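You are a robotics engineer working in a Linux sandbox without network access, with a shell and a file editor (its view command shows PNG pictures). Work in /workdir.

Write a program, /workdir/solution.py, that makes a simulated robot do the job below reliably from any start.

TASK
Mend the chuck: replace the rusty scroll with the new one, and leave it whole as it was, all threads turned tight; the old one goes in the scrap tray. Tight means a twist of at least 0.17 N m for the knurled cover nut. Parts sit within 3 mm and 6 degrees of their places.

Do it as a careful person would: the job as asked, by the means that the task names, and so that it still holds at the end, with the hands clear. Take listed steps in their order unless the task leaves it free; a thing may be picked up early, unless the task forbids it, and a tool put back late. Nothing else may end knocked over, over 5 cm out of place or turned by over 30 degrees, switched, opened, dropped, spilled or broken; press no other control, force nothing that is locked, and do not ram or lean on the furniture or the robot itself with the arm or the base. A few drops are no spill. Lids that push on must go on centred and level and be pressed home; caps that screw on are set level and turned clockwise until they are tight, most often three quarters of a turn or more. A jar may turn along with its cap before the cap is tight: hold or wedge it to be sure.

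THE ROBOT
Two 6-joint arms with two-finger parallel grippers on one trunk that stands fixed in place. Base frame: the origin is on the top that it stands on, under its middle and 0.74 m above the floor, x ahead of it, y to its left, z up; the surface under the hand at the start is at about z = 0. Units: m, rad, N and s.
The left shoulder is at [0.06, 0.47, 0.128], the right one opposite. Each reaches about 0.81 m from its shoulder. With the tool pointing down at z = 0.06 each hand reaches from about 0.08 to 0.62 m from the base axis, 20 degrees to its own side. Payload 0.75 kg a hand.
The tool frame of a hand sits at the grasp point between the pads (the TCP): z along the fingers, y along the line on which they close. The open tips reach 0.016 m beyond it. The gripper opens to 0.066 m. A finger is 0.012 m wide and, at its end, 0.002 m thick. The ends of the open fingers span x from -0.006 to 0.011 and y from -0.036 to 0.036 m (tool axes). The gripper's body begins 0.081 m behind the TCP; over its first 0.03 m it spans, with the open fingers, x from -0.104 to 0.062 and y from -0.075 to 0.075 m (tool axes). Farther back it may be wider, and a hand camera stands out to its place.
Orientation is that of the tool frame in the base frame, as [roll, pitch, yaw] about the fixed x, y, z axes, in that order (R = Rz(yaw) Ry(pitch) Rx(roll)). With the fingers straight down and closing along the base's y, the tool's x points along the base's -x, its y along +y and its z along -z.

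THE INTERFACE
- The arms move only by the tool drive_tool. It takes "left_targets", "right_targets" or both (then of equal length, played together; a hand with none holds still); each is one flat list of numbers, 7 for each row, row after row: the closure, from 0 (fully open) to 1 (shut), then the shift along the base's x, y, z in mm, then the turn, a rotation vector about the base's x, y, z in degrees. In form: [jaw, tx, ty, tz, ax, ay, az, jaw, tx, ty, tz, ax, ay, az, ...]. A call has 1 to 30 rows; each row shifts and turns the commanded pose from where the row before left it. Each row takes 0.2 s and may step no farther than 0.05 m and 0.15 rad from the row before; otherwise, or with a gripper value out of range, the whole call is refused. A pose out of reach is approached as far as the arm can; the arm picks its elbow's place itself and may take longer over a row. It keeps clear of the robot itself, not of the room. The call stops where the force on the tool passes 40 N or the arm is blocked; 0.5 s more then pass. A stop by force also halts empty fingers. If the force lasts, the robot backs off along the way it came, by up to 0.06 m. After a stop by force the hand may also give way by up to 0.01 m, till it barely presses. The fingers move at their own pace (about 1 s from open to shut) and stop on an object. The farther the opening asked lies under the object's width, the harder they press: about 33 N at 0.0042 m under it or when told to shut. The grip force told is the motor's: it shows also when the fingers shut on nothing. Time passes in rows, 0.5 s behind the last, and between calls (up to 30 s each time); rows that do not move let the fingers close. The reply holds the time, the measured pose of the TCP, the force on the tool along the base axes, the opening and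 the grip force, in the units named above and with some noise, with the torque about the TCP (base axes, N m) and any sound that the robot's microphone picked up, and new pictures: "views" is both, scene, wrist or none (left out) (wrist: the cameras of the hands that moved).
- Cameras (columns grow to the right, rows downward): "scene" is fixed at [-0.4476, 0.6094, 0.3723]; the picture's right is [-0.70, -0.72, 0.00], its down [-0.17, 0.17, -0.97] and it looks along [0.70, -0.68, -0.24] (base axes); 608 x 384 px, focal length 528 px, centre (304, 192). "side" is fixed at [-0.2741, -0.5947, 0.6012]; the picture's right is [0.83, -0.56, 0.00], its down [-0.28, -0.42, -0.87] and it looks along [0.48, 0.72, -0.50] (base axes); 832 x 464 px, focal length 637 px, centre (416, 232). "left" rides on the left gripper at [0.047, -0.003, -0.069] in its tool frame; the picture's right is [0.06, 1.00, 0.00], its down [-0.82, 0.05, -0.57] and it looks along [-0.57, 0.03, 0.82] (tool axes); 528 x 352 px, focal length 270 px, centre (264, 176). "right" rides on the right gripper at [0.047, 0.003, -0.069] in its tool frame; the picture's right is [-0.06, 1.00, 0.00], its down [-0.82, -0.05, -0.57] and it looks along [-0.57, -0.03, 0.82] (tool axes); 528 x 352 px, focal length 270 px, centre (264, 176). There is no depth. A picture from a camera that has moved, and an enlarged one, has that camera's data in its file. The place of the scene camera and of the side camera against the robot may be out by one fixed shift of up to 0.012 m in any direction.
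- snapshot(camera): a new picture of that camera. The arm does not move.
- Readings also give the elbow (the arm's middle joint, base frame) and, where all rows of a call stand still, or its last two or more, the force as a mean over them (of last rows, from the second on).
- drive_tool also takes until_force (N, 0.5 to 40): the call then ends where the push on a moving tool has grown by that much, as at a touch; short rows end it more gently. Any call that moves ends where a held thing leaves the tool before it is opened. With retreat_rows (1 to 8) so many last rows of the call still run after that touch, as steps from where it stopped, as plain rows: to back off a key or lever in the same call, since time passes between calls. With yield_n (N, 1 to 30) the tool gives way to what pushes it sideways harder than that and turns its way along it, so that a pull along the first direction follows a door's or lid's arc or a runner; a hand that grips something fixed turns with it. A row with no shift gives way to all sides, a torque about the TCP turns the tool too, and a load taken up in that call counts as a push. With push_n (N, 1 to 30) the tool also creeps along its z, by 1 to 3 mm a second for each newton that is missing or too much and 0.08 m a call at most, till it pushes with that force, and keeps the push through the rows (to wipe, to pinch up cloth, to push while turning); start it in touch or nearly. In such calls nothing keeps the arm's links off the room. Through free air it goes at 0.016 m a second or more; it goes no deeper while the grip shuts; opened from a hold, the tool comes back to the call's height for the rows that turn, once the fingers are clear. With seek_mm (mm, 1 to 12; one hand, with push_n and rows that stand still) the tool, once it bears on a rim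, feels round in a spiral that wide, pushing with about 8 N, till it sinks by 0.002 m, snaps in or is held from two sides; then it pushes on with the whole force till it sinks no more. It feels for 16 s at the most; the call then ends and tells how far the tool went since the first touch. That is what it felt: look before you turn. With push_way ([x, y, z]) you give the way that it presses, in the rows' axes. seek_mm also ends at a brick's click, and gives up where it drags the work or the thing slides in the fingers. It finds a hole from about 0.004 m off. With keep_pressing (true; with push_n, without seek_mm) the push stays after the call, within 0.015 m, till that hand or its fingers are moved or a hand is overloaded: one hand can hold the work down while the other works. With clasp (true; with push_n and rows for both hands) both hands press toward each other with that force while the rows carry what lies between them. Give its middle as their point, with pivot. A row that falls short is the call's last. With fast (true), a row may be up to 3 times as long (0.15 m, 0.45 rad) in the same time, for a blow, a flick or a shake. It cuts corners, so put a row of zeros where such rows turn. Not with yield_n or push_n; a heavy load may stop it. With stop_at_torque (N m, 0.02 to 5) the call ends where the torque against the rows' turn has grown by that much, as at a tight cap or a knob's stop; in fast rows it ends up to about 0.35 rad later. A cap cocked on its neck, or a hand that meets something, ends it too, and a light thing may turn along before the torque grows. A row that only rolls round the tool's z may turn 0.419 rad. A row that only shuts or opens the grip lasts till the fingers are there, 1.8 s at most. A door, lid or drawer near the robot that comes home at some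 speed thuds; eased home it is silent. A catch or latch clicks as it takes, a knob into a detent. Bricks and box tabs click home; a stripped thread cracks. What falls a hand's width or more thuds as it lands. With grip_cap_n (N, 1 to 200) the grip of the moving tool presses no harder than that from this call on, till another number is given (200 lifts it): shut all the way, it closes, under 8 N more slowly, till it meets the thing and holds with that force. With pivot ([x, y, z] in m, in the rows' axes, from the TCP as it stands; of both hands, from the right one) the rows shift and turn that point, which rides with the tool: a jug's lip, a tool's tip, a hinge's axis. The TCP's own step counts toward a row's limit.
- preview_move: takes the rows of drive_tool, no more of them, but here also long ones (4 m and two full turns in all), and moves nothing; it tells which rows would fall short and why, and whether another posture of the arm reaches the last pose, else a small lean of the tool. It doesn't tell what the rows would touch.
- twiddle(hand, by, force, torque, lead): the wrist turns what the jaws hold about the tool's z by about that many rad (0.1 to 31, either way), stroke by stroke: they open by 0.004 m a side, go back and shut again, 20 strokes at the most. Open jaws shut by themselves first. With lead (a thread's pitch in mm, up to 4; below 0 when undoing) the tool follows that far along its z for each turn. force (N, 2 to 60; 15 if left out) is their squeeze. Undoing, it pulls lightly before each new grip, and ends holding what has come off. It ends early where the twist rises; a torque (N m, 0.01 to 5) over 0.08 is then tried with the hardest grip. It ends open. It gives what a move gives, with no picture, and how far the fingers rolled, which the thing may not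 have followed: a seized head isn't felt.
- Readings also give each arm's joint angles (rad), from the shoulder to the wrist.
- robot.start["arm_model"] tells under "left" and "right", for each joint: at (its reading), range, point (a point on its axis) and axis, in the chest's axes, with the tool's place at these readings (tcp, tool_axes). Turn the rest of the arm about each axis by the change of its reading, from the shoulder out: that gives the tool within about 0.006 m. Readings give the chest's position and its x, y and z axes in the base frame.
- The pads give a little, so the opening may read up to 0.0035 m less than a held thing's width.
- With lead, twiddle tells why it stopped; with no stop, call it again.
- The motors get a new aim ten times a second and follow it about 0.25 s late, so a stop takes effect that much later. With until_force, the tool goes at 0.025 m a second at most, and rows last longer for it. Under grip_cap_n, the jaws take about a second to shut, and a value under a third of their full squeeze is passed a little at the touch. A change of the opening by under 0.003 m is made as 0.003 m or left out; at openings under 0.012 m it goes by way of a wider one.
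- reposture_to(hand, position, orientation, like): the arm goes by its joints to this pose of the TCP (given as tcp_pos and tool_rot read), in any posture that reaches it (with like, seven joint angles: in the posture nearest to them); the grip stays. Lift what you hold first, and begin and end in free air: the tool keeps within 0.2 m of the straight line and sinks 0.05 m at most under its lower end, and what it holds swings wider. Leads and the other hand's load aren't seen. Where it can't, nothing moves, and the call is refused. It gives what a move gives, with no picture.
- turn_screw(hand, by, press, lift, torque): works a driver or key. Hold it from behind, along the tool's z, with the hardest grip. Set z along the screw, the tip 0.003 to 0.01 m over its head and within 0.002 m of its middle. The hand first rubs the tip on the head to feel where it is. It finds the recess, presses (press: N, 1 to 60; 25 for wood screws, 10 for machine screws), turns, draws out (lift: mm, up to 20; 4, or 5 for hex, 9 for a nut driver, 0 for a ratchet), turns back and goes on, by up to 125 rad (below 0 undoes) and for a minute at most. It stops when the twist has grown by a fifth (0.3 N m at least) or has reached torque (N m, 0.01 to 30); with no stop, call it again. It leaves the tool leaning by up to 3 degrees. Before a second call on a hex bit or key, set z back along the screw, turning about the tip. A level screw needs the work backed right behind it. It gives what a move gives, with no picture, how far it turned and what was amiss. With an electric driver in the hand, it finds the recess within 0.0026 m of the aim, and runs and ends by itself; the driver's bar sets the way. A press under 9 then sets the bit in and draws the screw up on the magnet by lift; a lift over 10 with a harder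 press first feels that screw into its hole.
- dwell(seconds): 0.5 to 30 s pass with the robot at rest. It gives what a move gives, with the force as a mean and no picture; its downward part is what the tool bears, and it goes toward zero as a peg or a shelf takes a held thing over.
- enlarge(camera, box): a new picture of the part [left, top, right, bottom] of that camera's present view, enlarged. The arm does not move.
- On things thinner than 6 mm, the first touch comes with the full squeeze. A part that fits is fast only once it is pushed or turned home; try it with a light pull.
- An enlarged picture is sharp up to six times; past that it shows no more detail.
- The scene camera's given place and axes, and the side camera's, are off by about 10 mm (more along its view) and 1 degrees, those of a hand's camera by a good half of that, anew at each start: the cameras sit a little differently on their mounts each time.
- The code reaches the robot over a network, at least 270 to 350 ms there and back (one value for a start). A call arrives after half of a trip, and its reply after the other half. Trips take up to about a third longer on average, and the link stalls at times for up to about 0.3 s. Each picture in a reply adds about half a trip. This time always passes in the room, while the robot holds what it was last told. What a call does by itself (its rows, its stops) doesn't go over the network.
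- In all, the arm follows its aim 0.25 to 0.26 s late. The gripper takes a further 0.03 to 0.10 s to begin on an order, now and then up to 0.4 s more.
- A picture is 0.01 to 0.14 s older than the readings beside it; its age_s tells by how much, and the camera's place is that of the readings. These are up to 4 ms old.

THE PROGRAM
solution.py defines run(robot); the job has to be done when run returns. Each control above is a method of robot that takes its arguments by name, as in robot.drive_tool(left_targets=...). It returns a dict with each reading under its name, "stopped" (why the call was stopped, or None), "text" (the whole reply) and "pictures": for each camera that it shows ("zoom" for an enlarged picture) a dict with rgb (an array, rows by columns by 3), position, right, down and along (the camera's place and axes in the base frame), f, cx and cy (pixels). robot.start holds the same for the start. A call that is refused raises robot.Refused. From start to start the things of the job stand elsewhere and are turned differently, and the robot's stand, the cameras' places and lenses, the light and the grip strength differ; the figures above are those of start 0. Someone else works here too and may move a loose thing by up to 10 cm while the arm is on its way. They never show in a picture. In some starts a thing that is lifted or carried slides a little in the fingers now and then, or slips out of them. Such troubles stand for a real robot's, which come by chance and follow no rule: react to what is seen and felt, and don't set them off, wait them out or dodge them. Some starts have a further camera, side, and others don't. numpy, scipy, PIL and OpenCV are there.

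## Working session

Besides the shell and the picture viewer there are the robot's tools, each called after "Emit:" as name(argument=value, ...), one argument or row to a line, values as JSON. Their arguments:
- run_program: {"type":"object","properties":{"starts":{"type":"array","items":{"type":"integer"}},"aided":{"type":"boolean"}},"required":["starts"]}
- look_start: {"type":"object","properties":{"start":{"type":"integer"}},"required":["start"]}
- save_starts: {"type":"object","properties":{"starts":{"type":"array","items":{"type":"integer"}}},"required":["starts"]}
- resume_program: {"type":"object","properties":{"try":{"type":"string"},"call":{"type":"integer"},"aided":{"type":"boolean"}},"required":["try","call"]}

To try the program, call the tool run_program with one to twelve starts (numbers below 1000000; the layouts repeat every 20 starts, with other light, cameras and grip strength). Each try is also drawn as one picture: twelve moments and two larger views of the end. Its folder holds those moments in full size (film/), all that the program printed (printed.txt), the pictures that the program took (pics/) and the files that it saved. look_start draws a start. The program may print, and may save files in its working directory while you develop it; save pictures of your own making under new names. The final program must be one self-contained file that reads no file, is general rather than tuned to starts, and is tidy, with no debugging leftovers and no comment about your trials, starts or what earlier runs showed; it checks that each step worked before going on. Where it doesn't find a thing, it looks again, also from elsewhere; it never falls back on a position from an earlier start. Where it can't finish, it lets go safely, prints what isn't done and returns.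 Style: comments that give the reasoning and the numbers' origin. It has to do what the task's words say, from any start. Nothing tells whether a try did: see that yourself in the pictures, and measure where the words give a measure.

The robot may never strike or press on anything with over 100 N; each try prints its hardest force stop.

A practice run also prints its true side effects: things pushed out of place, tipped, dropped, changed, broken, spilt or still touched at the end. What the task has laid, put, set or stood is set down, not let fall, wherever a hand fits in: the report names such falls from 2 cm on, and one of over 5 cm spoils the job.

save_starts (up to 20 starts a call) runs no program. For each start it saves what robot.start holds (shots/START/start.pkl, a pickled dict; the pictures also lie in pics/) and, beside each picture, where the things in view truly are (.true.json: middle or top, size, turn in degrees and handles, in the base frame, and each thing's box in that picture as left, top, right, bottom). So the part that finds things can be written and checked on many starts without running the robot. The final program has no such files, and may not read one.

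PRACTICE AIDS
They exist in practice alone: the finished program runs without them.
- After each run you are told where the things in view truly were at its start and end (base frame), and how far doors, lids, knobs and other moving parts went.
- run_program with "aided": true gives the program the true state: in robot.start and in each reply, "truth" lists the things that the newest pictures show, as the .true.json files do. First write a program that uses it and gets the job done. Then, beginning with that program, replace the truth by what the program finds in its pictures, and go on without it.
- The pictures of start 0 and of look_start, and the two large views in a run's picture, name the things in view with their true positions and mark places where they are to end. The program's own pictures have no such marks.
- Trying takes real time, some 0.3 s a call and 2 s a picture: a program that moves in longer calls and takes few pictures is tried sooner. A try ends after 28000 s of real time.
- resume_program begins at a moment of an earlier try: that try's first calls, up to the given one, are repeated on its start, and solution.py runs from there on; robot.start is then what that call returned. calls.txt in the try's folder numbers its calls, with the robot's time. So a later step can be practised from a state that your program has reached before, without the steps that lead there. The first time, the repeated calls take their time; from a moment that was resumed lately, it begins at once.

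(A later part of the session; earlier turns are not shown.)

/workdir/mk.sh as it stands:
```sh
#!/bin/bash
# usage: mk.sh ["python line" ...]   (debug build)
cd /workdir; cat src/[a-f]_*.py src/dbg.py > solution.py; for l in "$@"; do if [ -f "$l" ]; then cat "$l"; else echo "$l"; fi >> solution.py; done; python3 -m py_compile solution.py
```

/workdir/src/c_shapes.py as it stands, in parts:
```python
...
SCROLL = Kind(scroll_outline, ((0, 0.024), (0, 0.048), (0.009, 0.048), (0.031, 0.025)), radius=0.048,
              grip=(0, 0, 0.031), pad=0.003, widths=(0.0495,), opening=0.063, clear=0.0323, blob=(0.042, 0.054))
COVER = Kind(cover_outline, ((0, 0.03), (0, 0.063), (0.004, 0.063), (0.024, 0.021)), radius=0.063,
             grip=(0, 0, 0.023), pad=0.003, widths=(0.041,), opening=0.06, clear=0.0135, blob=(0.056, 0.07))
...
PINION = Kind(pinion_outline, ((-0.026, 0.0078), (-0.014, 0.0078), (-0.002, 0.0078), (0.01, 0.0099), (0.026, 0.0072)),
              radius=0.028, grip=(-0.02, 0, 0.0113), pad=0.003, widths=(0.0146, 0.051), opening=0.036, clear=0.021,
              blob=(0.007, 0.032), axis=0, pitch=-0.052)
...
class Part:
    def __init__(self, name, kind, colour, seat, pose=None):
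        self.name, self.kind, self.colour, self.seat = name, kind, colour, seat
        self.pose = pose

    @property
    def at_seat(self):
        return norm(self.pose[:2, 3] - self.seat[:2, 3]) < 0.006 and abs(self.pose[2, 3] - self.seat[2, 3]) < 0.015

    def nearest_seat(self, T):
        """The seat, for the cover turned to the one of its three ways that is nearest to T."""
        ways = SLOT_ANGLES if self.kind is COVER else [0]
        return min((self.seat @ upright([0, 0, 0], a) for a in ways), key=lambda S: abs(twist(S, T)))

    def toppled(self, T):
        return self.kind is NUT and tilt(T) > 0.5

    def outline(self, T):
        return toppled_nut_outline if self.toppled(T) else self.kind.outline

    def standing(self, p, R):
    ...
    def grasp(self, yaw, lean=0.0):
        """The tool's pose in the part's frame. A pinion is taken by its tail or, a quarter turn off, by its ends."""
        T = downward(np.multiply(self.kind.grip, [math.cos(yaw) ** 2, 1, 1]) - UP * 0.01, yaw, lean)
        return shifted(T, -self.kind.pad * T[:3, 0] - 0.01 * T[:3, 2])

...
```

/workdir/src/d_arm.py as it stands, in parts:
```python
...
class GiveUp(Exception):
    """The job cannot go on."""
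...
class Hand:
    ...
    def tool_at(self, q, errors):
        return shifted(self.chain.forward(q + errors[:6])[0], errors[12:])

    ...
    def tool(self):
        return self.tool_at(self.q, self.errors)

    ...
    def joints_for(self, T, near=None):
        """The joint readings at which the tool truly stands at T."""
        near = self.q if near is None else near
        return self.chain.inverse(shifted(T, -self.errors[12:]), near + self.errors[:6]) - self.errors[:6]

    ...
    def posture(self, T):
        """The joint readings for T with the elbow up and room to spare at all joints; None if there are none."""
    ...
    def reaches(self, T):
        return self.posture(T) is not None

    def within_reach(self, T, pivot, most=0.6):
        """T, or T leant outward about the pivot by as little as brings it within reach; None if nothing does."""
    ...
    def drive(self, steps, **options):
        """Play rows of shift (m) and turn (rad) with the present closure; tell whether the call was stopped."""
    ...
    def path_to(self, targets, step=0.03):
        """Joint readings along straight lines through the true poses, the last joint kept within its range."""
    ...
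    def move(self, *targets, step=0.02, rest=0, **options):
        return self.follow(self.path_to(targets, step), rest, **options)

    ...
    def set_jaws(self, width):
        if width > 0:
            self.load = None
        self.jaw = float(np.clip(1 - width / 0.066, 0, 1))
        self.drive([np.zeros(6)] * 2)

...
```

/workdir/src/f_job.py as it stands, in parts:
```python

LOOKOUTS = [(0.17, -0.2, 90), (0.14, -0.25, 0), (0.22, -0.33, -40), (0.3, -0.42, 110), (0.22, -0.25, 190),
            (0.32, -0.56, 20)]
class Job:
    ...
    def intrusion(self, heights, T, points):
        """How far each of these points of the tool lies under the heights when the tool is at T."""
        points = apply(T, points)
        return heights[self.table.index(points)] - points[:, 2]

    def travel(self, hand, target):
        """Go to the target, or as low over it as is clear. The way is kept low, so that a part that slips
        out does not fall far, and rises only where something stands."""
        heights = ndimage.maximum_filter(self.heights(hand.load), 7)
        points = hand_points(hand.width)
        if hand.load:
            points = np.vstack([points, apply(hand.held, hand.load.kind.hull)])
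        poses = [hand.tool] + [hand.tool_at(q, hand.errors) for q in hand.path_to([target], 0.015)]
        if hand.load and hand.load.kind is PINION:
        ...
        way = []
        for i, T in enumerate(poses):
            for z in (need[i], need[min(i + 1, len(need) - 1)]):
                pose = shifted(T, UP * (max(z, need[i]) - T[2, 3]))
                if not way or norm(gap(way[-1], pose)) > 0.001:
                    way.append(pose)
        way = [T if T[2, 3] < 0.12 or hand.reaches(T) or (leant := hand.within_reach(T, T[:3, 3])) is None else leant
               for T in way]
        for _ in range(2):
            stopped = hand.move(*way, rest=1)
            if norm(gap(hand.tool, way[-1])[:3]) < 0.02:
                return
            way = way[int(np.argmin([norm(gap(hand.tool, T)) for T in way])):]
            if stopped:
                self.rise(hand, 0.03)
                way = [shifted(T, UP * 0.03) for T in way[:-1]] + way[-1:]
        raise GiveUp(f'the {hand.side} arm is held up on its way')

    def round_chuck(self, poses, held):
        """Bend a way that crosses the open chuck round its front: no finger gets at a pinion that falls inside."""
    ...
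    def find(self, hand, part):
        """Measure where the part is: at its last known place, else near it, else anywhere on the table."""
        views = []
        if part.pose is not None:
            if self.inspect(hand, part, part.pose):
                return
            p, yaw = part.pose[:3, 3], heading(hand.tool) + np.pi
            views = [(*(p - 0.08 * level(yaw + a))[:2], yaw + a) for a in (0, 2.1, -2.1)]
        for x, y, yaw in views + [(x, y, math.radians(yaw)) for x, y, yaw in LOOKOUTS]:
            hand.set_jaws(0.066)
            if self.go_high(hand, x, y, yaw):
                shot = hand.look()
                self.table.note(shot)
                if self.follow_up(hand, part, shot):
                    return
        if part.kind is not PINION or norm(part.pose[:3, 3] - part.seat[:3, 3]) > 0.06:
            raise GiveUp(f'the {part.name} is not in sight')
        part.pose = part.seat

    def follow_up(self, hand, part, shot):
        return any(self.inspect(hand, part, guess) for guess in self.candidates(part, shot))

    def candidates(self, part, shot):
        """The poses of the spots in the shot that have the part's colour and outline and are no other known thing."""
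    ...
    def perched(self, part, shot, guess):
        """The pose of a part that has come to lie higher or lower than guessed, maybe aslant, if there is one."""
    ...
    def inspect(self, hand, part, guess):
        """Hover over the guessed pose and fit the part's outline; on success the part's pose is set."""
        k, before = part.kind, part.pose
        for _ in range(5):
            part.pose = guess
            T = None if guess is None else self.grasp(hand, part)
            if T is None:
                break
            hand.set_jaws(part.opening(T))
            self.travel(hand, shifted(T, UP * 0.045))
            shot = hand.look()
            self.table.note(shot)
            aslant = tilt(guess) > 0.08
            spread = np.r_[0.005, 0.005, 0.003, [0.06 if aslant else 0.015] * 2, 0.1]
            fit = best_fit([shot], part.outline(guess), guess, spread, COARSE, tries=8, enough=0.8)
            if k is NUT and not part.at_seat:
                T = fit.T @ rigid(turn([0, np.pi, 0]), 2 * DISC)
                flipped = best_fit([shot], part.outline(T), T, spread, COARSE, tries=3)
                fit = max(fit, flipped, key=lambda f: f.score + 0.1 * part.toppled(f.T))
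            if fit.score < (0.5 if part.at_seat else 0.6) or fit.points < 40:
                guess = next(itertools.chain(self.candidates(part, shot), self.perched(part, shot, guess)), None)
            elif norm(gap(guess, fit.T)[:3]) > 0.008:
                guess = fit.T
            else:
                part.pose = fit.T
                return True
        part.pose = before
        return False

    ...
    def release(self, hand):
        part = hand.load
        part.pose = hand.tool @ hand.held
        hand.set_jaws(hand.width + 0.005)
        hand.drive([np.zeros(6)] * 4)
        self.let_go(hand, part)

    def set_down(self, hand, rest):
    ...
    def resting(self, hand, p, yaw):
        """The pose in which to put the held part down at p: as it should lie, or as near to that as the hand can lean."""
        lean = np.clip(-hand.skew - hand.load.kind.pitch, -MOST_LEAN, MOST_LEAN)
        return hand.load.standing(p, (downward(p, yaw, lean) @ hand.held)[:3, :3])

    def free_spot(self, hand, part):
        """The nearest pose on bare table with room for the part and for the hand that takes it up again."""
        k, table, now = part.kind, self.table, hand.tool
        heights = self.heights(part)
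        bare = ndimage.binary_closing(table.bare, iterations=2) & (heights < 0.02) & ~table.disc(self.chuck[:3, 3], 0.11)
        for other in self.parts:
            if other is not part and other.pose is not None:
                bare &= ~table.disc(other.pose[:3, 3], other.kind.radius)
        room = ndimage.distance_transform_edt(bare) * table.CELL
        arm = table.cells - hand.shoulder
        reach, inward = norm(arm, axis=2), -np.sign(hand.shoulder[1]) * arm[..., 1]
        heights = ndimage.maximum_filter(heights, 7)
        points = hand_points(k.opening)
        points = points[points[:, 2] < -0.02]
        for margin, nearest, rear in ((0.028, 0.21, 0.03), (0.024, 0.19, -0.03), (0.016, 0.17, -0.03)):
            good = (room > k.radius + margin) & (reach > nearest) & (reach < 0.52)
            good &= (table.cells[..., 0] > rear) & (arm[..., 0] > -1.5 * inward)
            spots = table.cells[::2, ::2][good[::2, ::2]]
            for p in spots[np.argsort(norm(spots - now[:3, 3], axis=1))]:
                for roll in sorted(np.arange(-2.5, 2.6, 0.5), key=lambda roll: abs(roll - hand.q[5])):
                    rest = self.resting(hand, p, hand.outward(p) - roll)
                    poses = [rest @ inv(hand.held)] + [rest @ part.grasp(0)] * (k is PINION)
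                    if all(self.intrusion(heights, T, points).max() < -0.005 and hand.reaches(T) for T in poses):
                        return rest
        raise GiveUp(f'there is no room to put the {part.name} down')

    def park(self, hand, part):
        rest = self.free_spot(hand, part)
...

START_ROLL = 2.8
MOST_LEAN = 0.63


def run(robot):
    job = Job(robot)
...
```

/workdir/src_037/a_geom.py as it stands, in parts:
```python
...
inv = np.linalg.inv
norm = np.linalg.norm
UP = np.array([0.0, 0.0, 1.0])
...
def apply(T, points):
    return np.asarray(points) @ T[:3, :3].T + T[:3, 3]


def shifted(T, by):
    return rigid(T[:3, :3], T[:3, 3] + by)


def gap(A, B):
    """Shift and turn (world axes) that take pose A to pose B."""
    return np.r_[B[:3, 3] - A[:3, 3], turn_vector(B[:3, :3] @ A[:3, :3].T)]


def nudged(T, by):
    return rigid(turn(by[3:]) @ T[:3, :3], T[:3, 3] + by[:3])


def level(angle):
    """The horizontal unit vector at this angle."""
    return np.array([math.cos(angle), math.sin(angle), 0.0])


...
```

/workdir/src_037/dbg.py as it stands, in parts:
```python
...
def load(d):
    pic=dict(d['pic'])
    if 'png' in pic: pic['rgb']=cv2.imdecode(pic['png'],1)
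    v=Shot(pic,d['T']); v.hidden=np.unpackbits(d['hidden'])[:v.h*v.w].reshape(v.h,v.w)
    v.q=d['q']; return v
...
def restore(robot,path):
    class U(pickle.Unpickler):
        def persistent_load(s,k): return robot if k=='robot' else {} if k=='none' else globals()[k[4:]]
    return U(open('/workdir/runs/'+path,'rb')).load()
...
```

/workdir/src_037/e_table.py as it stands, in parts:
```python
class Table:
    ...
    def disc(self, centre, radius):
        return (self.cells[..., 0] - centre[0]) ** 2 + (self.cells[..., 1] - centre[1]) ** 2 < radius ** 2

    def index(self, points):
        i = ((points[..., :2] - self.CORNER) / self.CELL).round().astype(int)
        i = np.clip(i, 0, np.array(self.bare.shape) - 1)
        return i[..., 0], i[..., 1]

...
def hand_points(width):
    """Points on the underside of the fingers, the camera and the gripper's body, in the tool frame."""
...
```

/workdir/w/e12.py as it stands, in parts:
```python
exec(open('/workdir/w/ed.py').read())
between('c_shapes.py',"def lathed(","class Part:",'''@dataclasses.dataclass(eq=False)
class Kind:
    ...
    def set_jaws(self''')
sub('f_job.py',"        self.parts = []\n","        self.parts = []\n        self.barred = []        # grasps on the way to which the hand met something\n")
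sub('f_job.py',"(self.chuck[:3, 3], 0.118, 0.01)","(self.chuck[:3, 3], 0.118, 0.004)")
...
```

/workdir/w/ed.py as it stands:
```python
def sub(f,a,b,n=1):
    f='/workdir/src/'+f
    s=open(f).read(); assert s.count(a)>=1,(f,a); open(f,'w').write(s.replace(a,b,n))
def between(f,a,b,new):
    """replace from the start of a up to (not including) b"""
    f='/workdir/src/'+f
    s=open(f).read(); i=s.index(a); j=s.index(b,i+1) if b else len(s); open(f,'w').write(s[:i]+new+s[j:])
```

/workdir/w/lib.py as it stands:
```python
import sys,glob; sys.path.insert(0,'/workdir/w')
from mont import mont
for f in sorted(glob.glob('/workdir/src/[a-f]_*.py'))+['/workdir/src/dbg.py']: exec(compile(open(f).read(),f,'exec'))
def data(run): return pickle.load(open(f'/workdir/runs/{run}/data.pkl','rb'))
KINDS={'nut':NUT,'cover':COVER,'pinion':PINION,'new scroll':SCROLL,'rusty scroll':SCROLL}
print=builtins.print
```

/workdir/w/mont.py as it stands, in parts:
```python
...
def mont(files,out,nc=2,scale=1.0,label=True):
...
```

View /workdir/w/o.png

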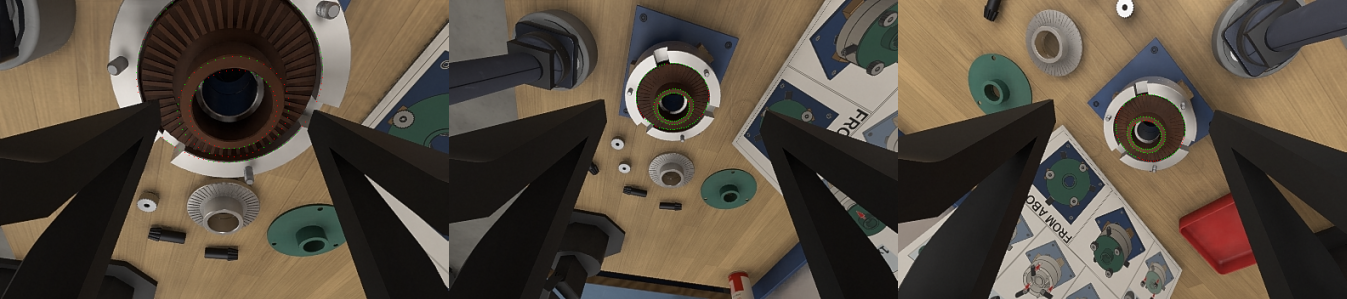

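```bash
cd /workdir && cp -r src src_038 && cd w && cat > e13.py <<'EOF'
from ed import *
between('f_job.py','    def travel(self, hand, target):','        for _ in range(2):\n            stopped = hand.move(*way','''    def way(self, hand, target):
        """Poses that lead to the target, or as low over it as is clear. The way is kept low, so that a part that
        slips out does not fall far: it rises only where something stands and draws in round what is tall."""
        heights = ndimage.maximum_filter(self.heights(hand.load), 7)
        points = hand_points(hand.width)
        if hand.load:
            points = np.vstack([points, apply(hand.held, hand.load.kind.hull)])

        def clear(T):
            return T[2, 3] + max(0, self.intrusion(heights, T, points).max() + 0.016)
        corners = [hand.tool] + [hand.tool_at(q, hand.errors) for q in hand.path_to([target], 0.015)]
        if hand.load and hand.load.kind is PINION:
            corners = self.round_chuck(corners, hand.held)
        low = min(hand.tool[2, 3], target[2, 3])
        for T in corners[1:-1]:
            reach, outward = norm(T[:2, 3] - hand.shoulder[:2]), level(hand.outward(T[:3, 3]))
            for r in np.arange(max(reach, NEAREST), NEAREST - 0.005, -0.01):
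                T[:3, 3] = hand.shoulder + r * outward + UP * low
                if clear(T) < max(TALL, low + 0.001):
                    break
        poses = corners[:1]
        for A, B in zip(corners, corners[1:]):
            n = math.ceil(norm(gap(A, B)[:2]) / 0.02 + 1e-6)
            poses += [nudged(A, gap(A, B) * k / n) for k in range(1, n + 1)]
        need = np.array([clear(T) for T in poses])
        need[1:-1] = ndimage.maximum_filter1d(need, 3)[1:-1]
        need = np.minimum(np.maximum.accumulate(need), np.maximum.accumulate(need[::-1])[::-1])
        way = []
        for i, T in enumerate(poses):
            for z in (need[i], need[min(i + 1, len(need) - 1)]):
                pose = shifted(T, UP * (max(z, need[i]) - T[2, 3]))
                if not way or norm(gap(way[-1], pose)) > 0.001:
                    way.append(pose)
        return way

    def travel(self, hand, target):
        way = [T if T[2, 3] < 0.12 or hand.reaches(T) or (leant := hand.within_reach(T, T[:3, 3])) is None else leant
               for T in self.way(hand, target)]
''')
sub('f_job.py','START_ROLL = 2.8\nMOST_LEAN = 0.63\n\n\n','')
sub('f_job.py','LOOKOUTS = [','START_ROLL = 2.8\nMOST_LEAN = 0.63\nNEAREST = 0.19\nTALL = 0.18\nLOOKOUTS = [')
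sub('f_job.py','''                    if all(self.intrusion(heights, T, points).max() < -0.005 and hand.reaches(T) for T in poses):
                        return rest
''','''                    if all(self.intrusion(heights, T, points).max() < -0.005 and hand.reaches(T) for T in poses):
                        if max(T[2, 3] for T in self.way(hand, shifted(poses[0], UP * 0.025))) < highest:
                            return rest
                        break
''')
sub('f_job.py','''        for margin, nearest, rear in ((0.028, 0.21, 0.03), (0.024, 0.19, -0.03), (0.016, 0.17, -0.03)):
            good = (room > k.radius + margin) & (reach > nearest) & (reach < 0.52)
            good &= (table.cells[..., 0] > rear) & (arm[..., 0] > -1.5 * inward)
''','''        for margin, nearest, rear, highest in ((0.028, 0.21, 0.03, TALL), (0.024, 0.19, -0.03, TALL), (0.016, 0.17, -0.03, 0.25)):
            good = (room > k.radius + margin) & (reach > nearest) & (reach < 0.45)
            good &= (table.cells[..., 0] > rear) & (arm[..., 0] > -inward)
            highest = max(highest, now[2, 3] + 0.001)
''')
sub('f_job.py','''        part.pose = hand.tool @ hand.held
        hand.set_jaws(hand.width + 0.005)
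''','''        part.pose = hand.tool @ hand.held
        if hand.force[2] > 14:
            hand.drive([np.r_[UP * 0.0015, 0, 0, 0]])
        hand.set_jaws(hand.width + 0.005)
''')
sub('f_job.py','''        for x, y, yaw in views + [(x, y, math.radians(yaw)) for x, y, yaw in LOOKOUTS]:''','''        mirror = 1 if hand is self.right else -1
        for x, y, yaw in views + [(x, y * mirror, math.radians(yaw) * mirror) for x, y, yaw in LOOKOUTS]:''')
sub('f_job.py','''        return any(self.inspect(hand, part, guess) for guess in self.candidates(part, shot))
''','''        guesses = self.candidates(part, shot)
        if part.kind in (SCROLL, COVER) and part.pose is not None and part.over_seat:
            guesses = itertools.chain(guesses, self.perched(part, shot, part.pose))
        return any(self.inspect(hand, part, guess) for guess in guesses)
''')
sub('f_job.py','fit.score < (0.5 if part.at_seat else 0.6)','fit.score < (0.5 if part.over_seat else 0.6)')
sub('c_shapes.py','''    @property
    def at_seat(self):
        return norm(self.pose[:2, 3] - self.seat[:2, 3]) < 0.006 and abs(self.pose[2, 3] - self.seat[2, 3]) < 0.015
''','''    @property
    def over_seat(self):
        return norm(self.pose[:2, 3] - self.seat[:2, 3]) < 0.006

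    @property
    def at_seat(self):
        return self.over_seat and abs(self.pose[2, 3] - self.seat[2, 3]) < 0.015
''')
EOF
python3 e13.py && cat > t_w.py <<'EOF'
# offline: replay the parking of all parts from a checkpoint, show the ways
from lib import *
import time
class R: pass
ims=[]
for cp in sys.argv[1:]:
    n,i,job=restore(R(),cp); job.barred=[]
    h=job.right; ways=[]; t0=time.time(); out=[]
    for part in [*job.nuts,job.cover,*job.pinions]:
        h.load=None
        T=job.grasp(h,part); T0=T
        T=shifted(T,UP*(0.022+part.kind.clear+part.kind.landing)); h.q=h.posture(T) if h.posture(T) is not None else h.joints_for(T,h.posture(T0))
        h.load,h.held,h.width=part,inv(T0)@part.pose,part.kind.widths[0]
        rest=job.free_spot(h,part)
        w=job.way(h,shifted(rest@inv(h.held),UP*0.025)); ways.append(w); out.append('%.0f'%(1000*max(T[2,3] for T in w)))
        part.pose=rest
    print(cp,' '.join(out),'%.1fs'%(time.time()-t0))
    H=job.heights(); B=job.table.bare
    im=np.zeros(H.shape+(3,),np.uint8); im[...,0]=np.clip(H/0.27*255,0,255); im[...,1]=B*110; im[...,2]=(H>0.001)*60
    im=cv2.resize(im,None,fx=2,fy=2,interpolation=cv2.INTER_NEAREST)
    px=lambda x,y:(int((y+0.88)/0.002),int((x+0.16)/0.002))
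    for w in ways: cv2.polylines(im,[np.array([px(*T[:2,3]) for T in w])],False,(0,255,255))
    for p in job.parts: cv2.circle(im,px(*p.pose[:2,3]),int(p.kind.radius/0.002),(255,255,0))
    im=np.ascontiguousarray(im[::-1,::-1][80:400, 270:710])
    cv2.putText(im,cp[:12],(5,15),0,0.5,(255,255,255))
    ims.append(im[...,::-1])
mont(ims,'o.png',3)
EOF
python3 t_w.py 038_start{72,66,77,65,62,63,68,74,67}/cp_2.pkl
```

```text
038_start72/cp_2.pkl 148 225 143 146 153 225 177 175.3s
038_start66/cp_2.pkl 143 143 143 146 139 169 139 1.7s
038_start77/cp_2.pkl 148 145 143 146 139 139 139 1.6s
038_start65/cp_2.pkl 143 143 143 180 139 139 139 1.9s
038_start62/cp_2.pkl 148 143 143 146 139 175 139 1.8s
038_start63/cp_2.pkl 148 143 143 146 176 139 139 1.6s
038_start68/cp_2.pkl 143 143 143 146 139 139 139 2.0s
038_start74/cp_2.pkl 148 145 143 146 139 139 139 1.6s
038_start67/cp_2.pkl 148 145 143 146 139 141 139 2.1s
```

View /workdir/w/o.png

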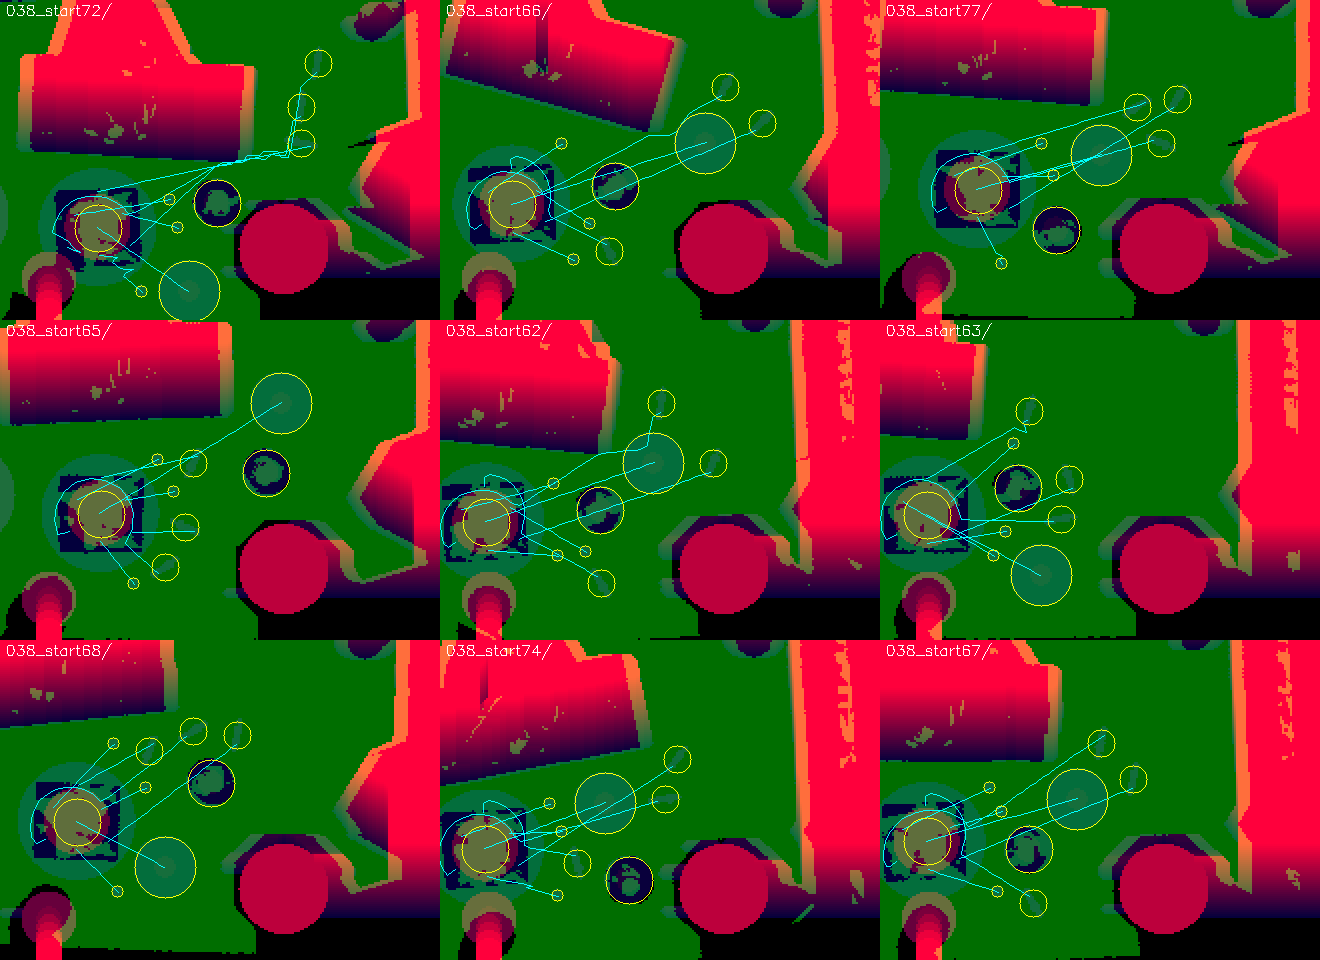

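```bash
cd /workdir/w && cat > e14.py <<'EOF'
from ed import *
between('f_job.py','        for margin, nearest, rear, highest in','        raise GiveUp(f\'there is no room','''        for margin, nearest, rear, highest in ((0.028, 0.21, 0.03, TALL), (0.024, 0.19, -0.03, TALL), (0.016, 0.17, -0.03, 0.25)):
            good = (room > k.radius + margin) & (reach > nearest) & (reach < 0.45)
            good &= (table.cells[..., 0] > rear) & (arm[..., 0] > -inward)
            spots = table.cells[::2, ::2][good[::2, ::2]]
            for p in spots[np.argsort(norm(spots - now[:3, 3], axis=1))]:
                rest = next(filter(fits, rests(p)), None) if good[table.index(p)] else None
                if rest is None:
                    continue
                way = self.way(hand, shifted(rest @ inv(hand.held), UP * 0.025))
                if all(T[2, 3] < highest for T in way if norm(T[:2, 3] - now[:2, 3]) > 0.1):
                    return rest
                good &= ~table.disc(p, 0.025)
''')
sub('f_job.py','''        points = points[points[:, 2] < -0.02]
''','''        points = points[points[:, 2] < -0.02]

        def rests(p):
            for roll in sorted(np.arange(-2.5, 2.6, 0.5), key=lambda roll: abs(roll - hand.q[5])):
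                yield self.resting(hand, p, hand.outward(p) - roll)

        def fits(rest):
            poses = [rest @ inv(hand.held)] + [rest @ part.grasp(0)] * (k is PINION)
            return all(self.intrusion(heights, T, points).max() < -0.005 and hand.reaches(T) for T in poses)
''')
EOF
python3 e14.py && python3 t_w.py 038_start{72,66,65}/cp_2.pkl 037_start52/cp_2.pkl 036_start{20,21,22,24,25}/cp_2.pkl
```

```text
038_start72/cp_2.pkl 148 225 143 190 139 225 177 11.5s
038_start66/cp_2.pkl 143 185 143 146 139 169 139 1.7s
038_start65/cp_2.pkl 143 143 143 180 139 139 139 1.4s
037_start52/cp_2.pkl 148 225 143 197 179 225 139 13.4s
036_start20/cp_2.pkl 148 145 143 146 139 139 139 2.4s
036_start21/cp_2.pkl 143 143 143 146 139 139 139 2.0s
036_start22/cp_2.pkl 148 145 143 146 139 175 139 2.4s
036_start24/cp_2.pkl 143 143 143 146 139 139 139 1.5s
036_start25/cp_2.pkl 143 143 143 173 139 139 139 1.4s
```

View /workdir/w/o.png

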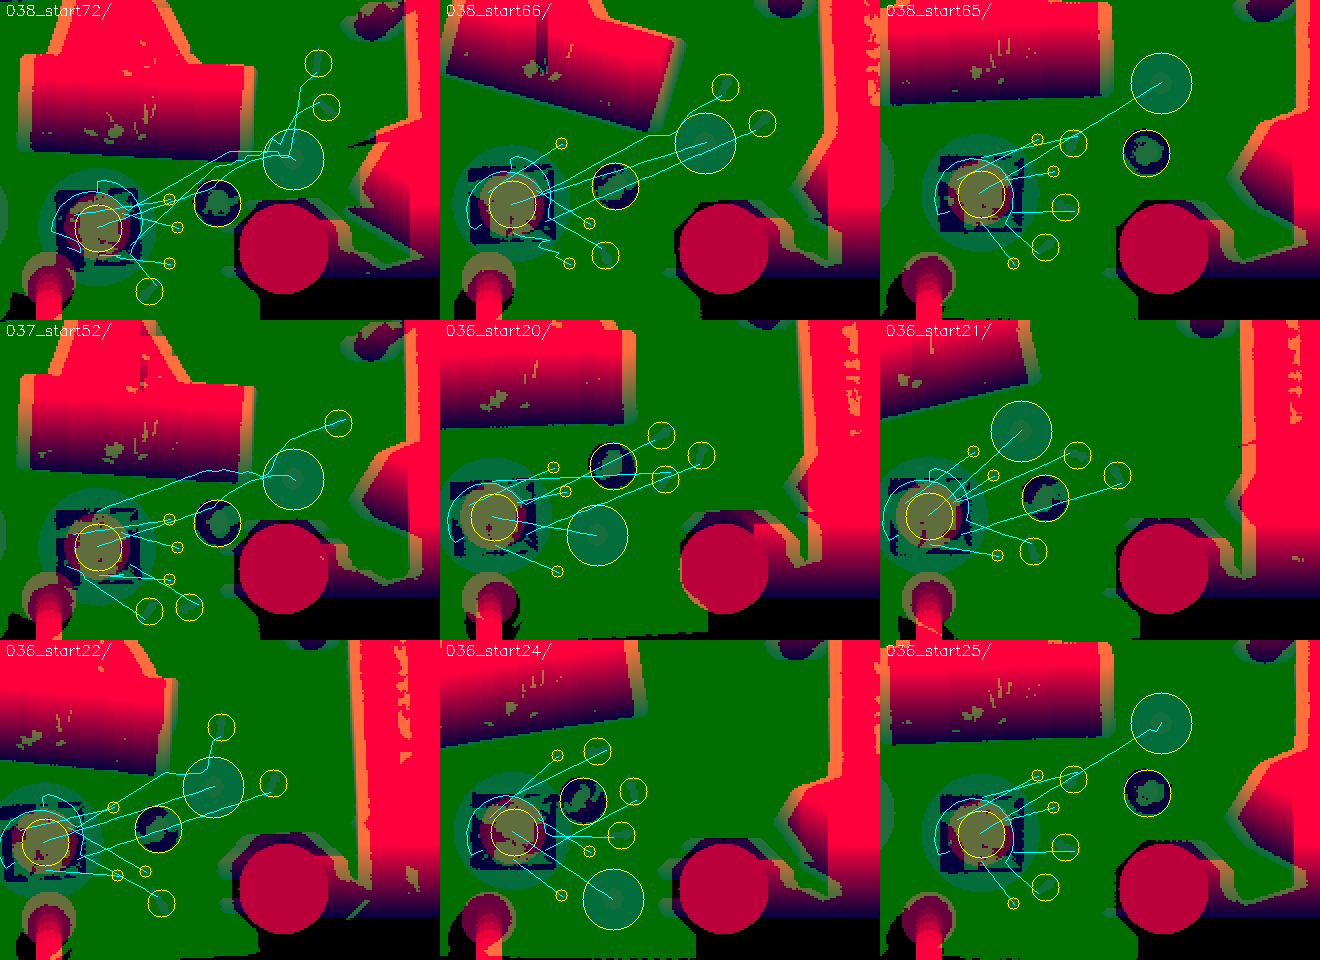

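```bash
cd /workdir && ./mk.sh
```

```text
(no output)
```

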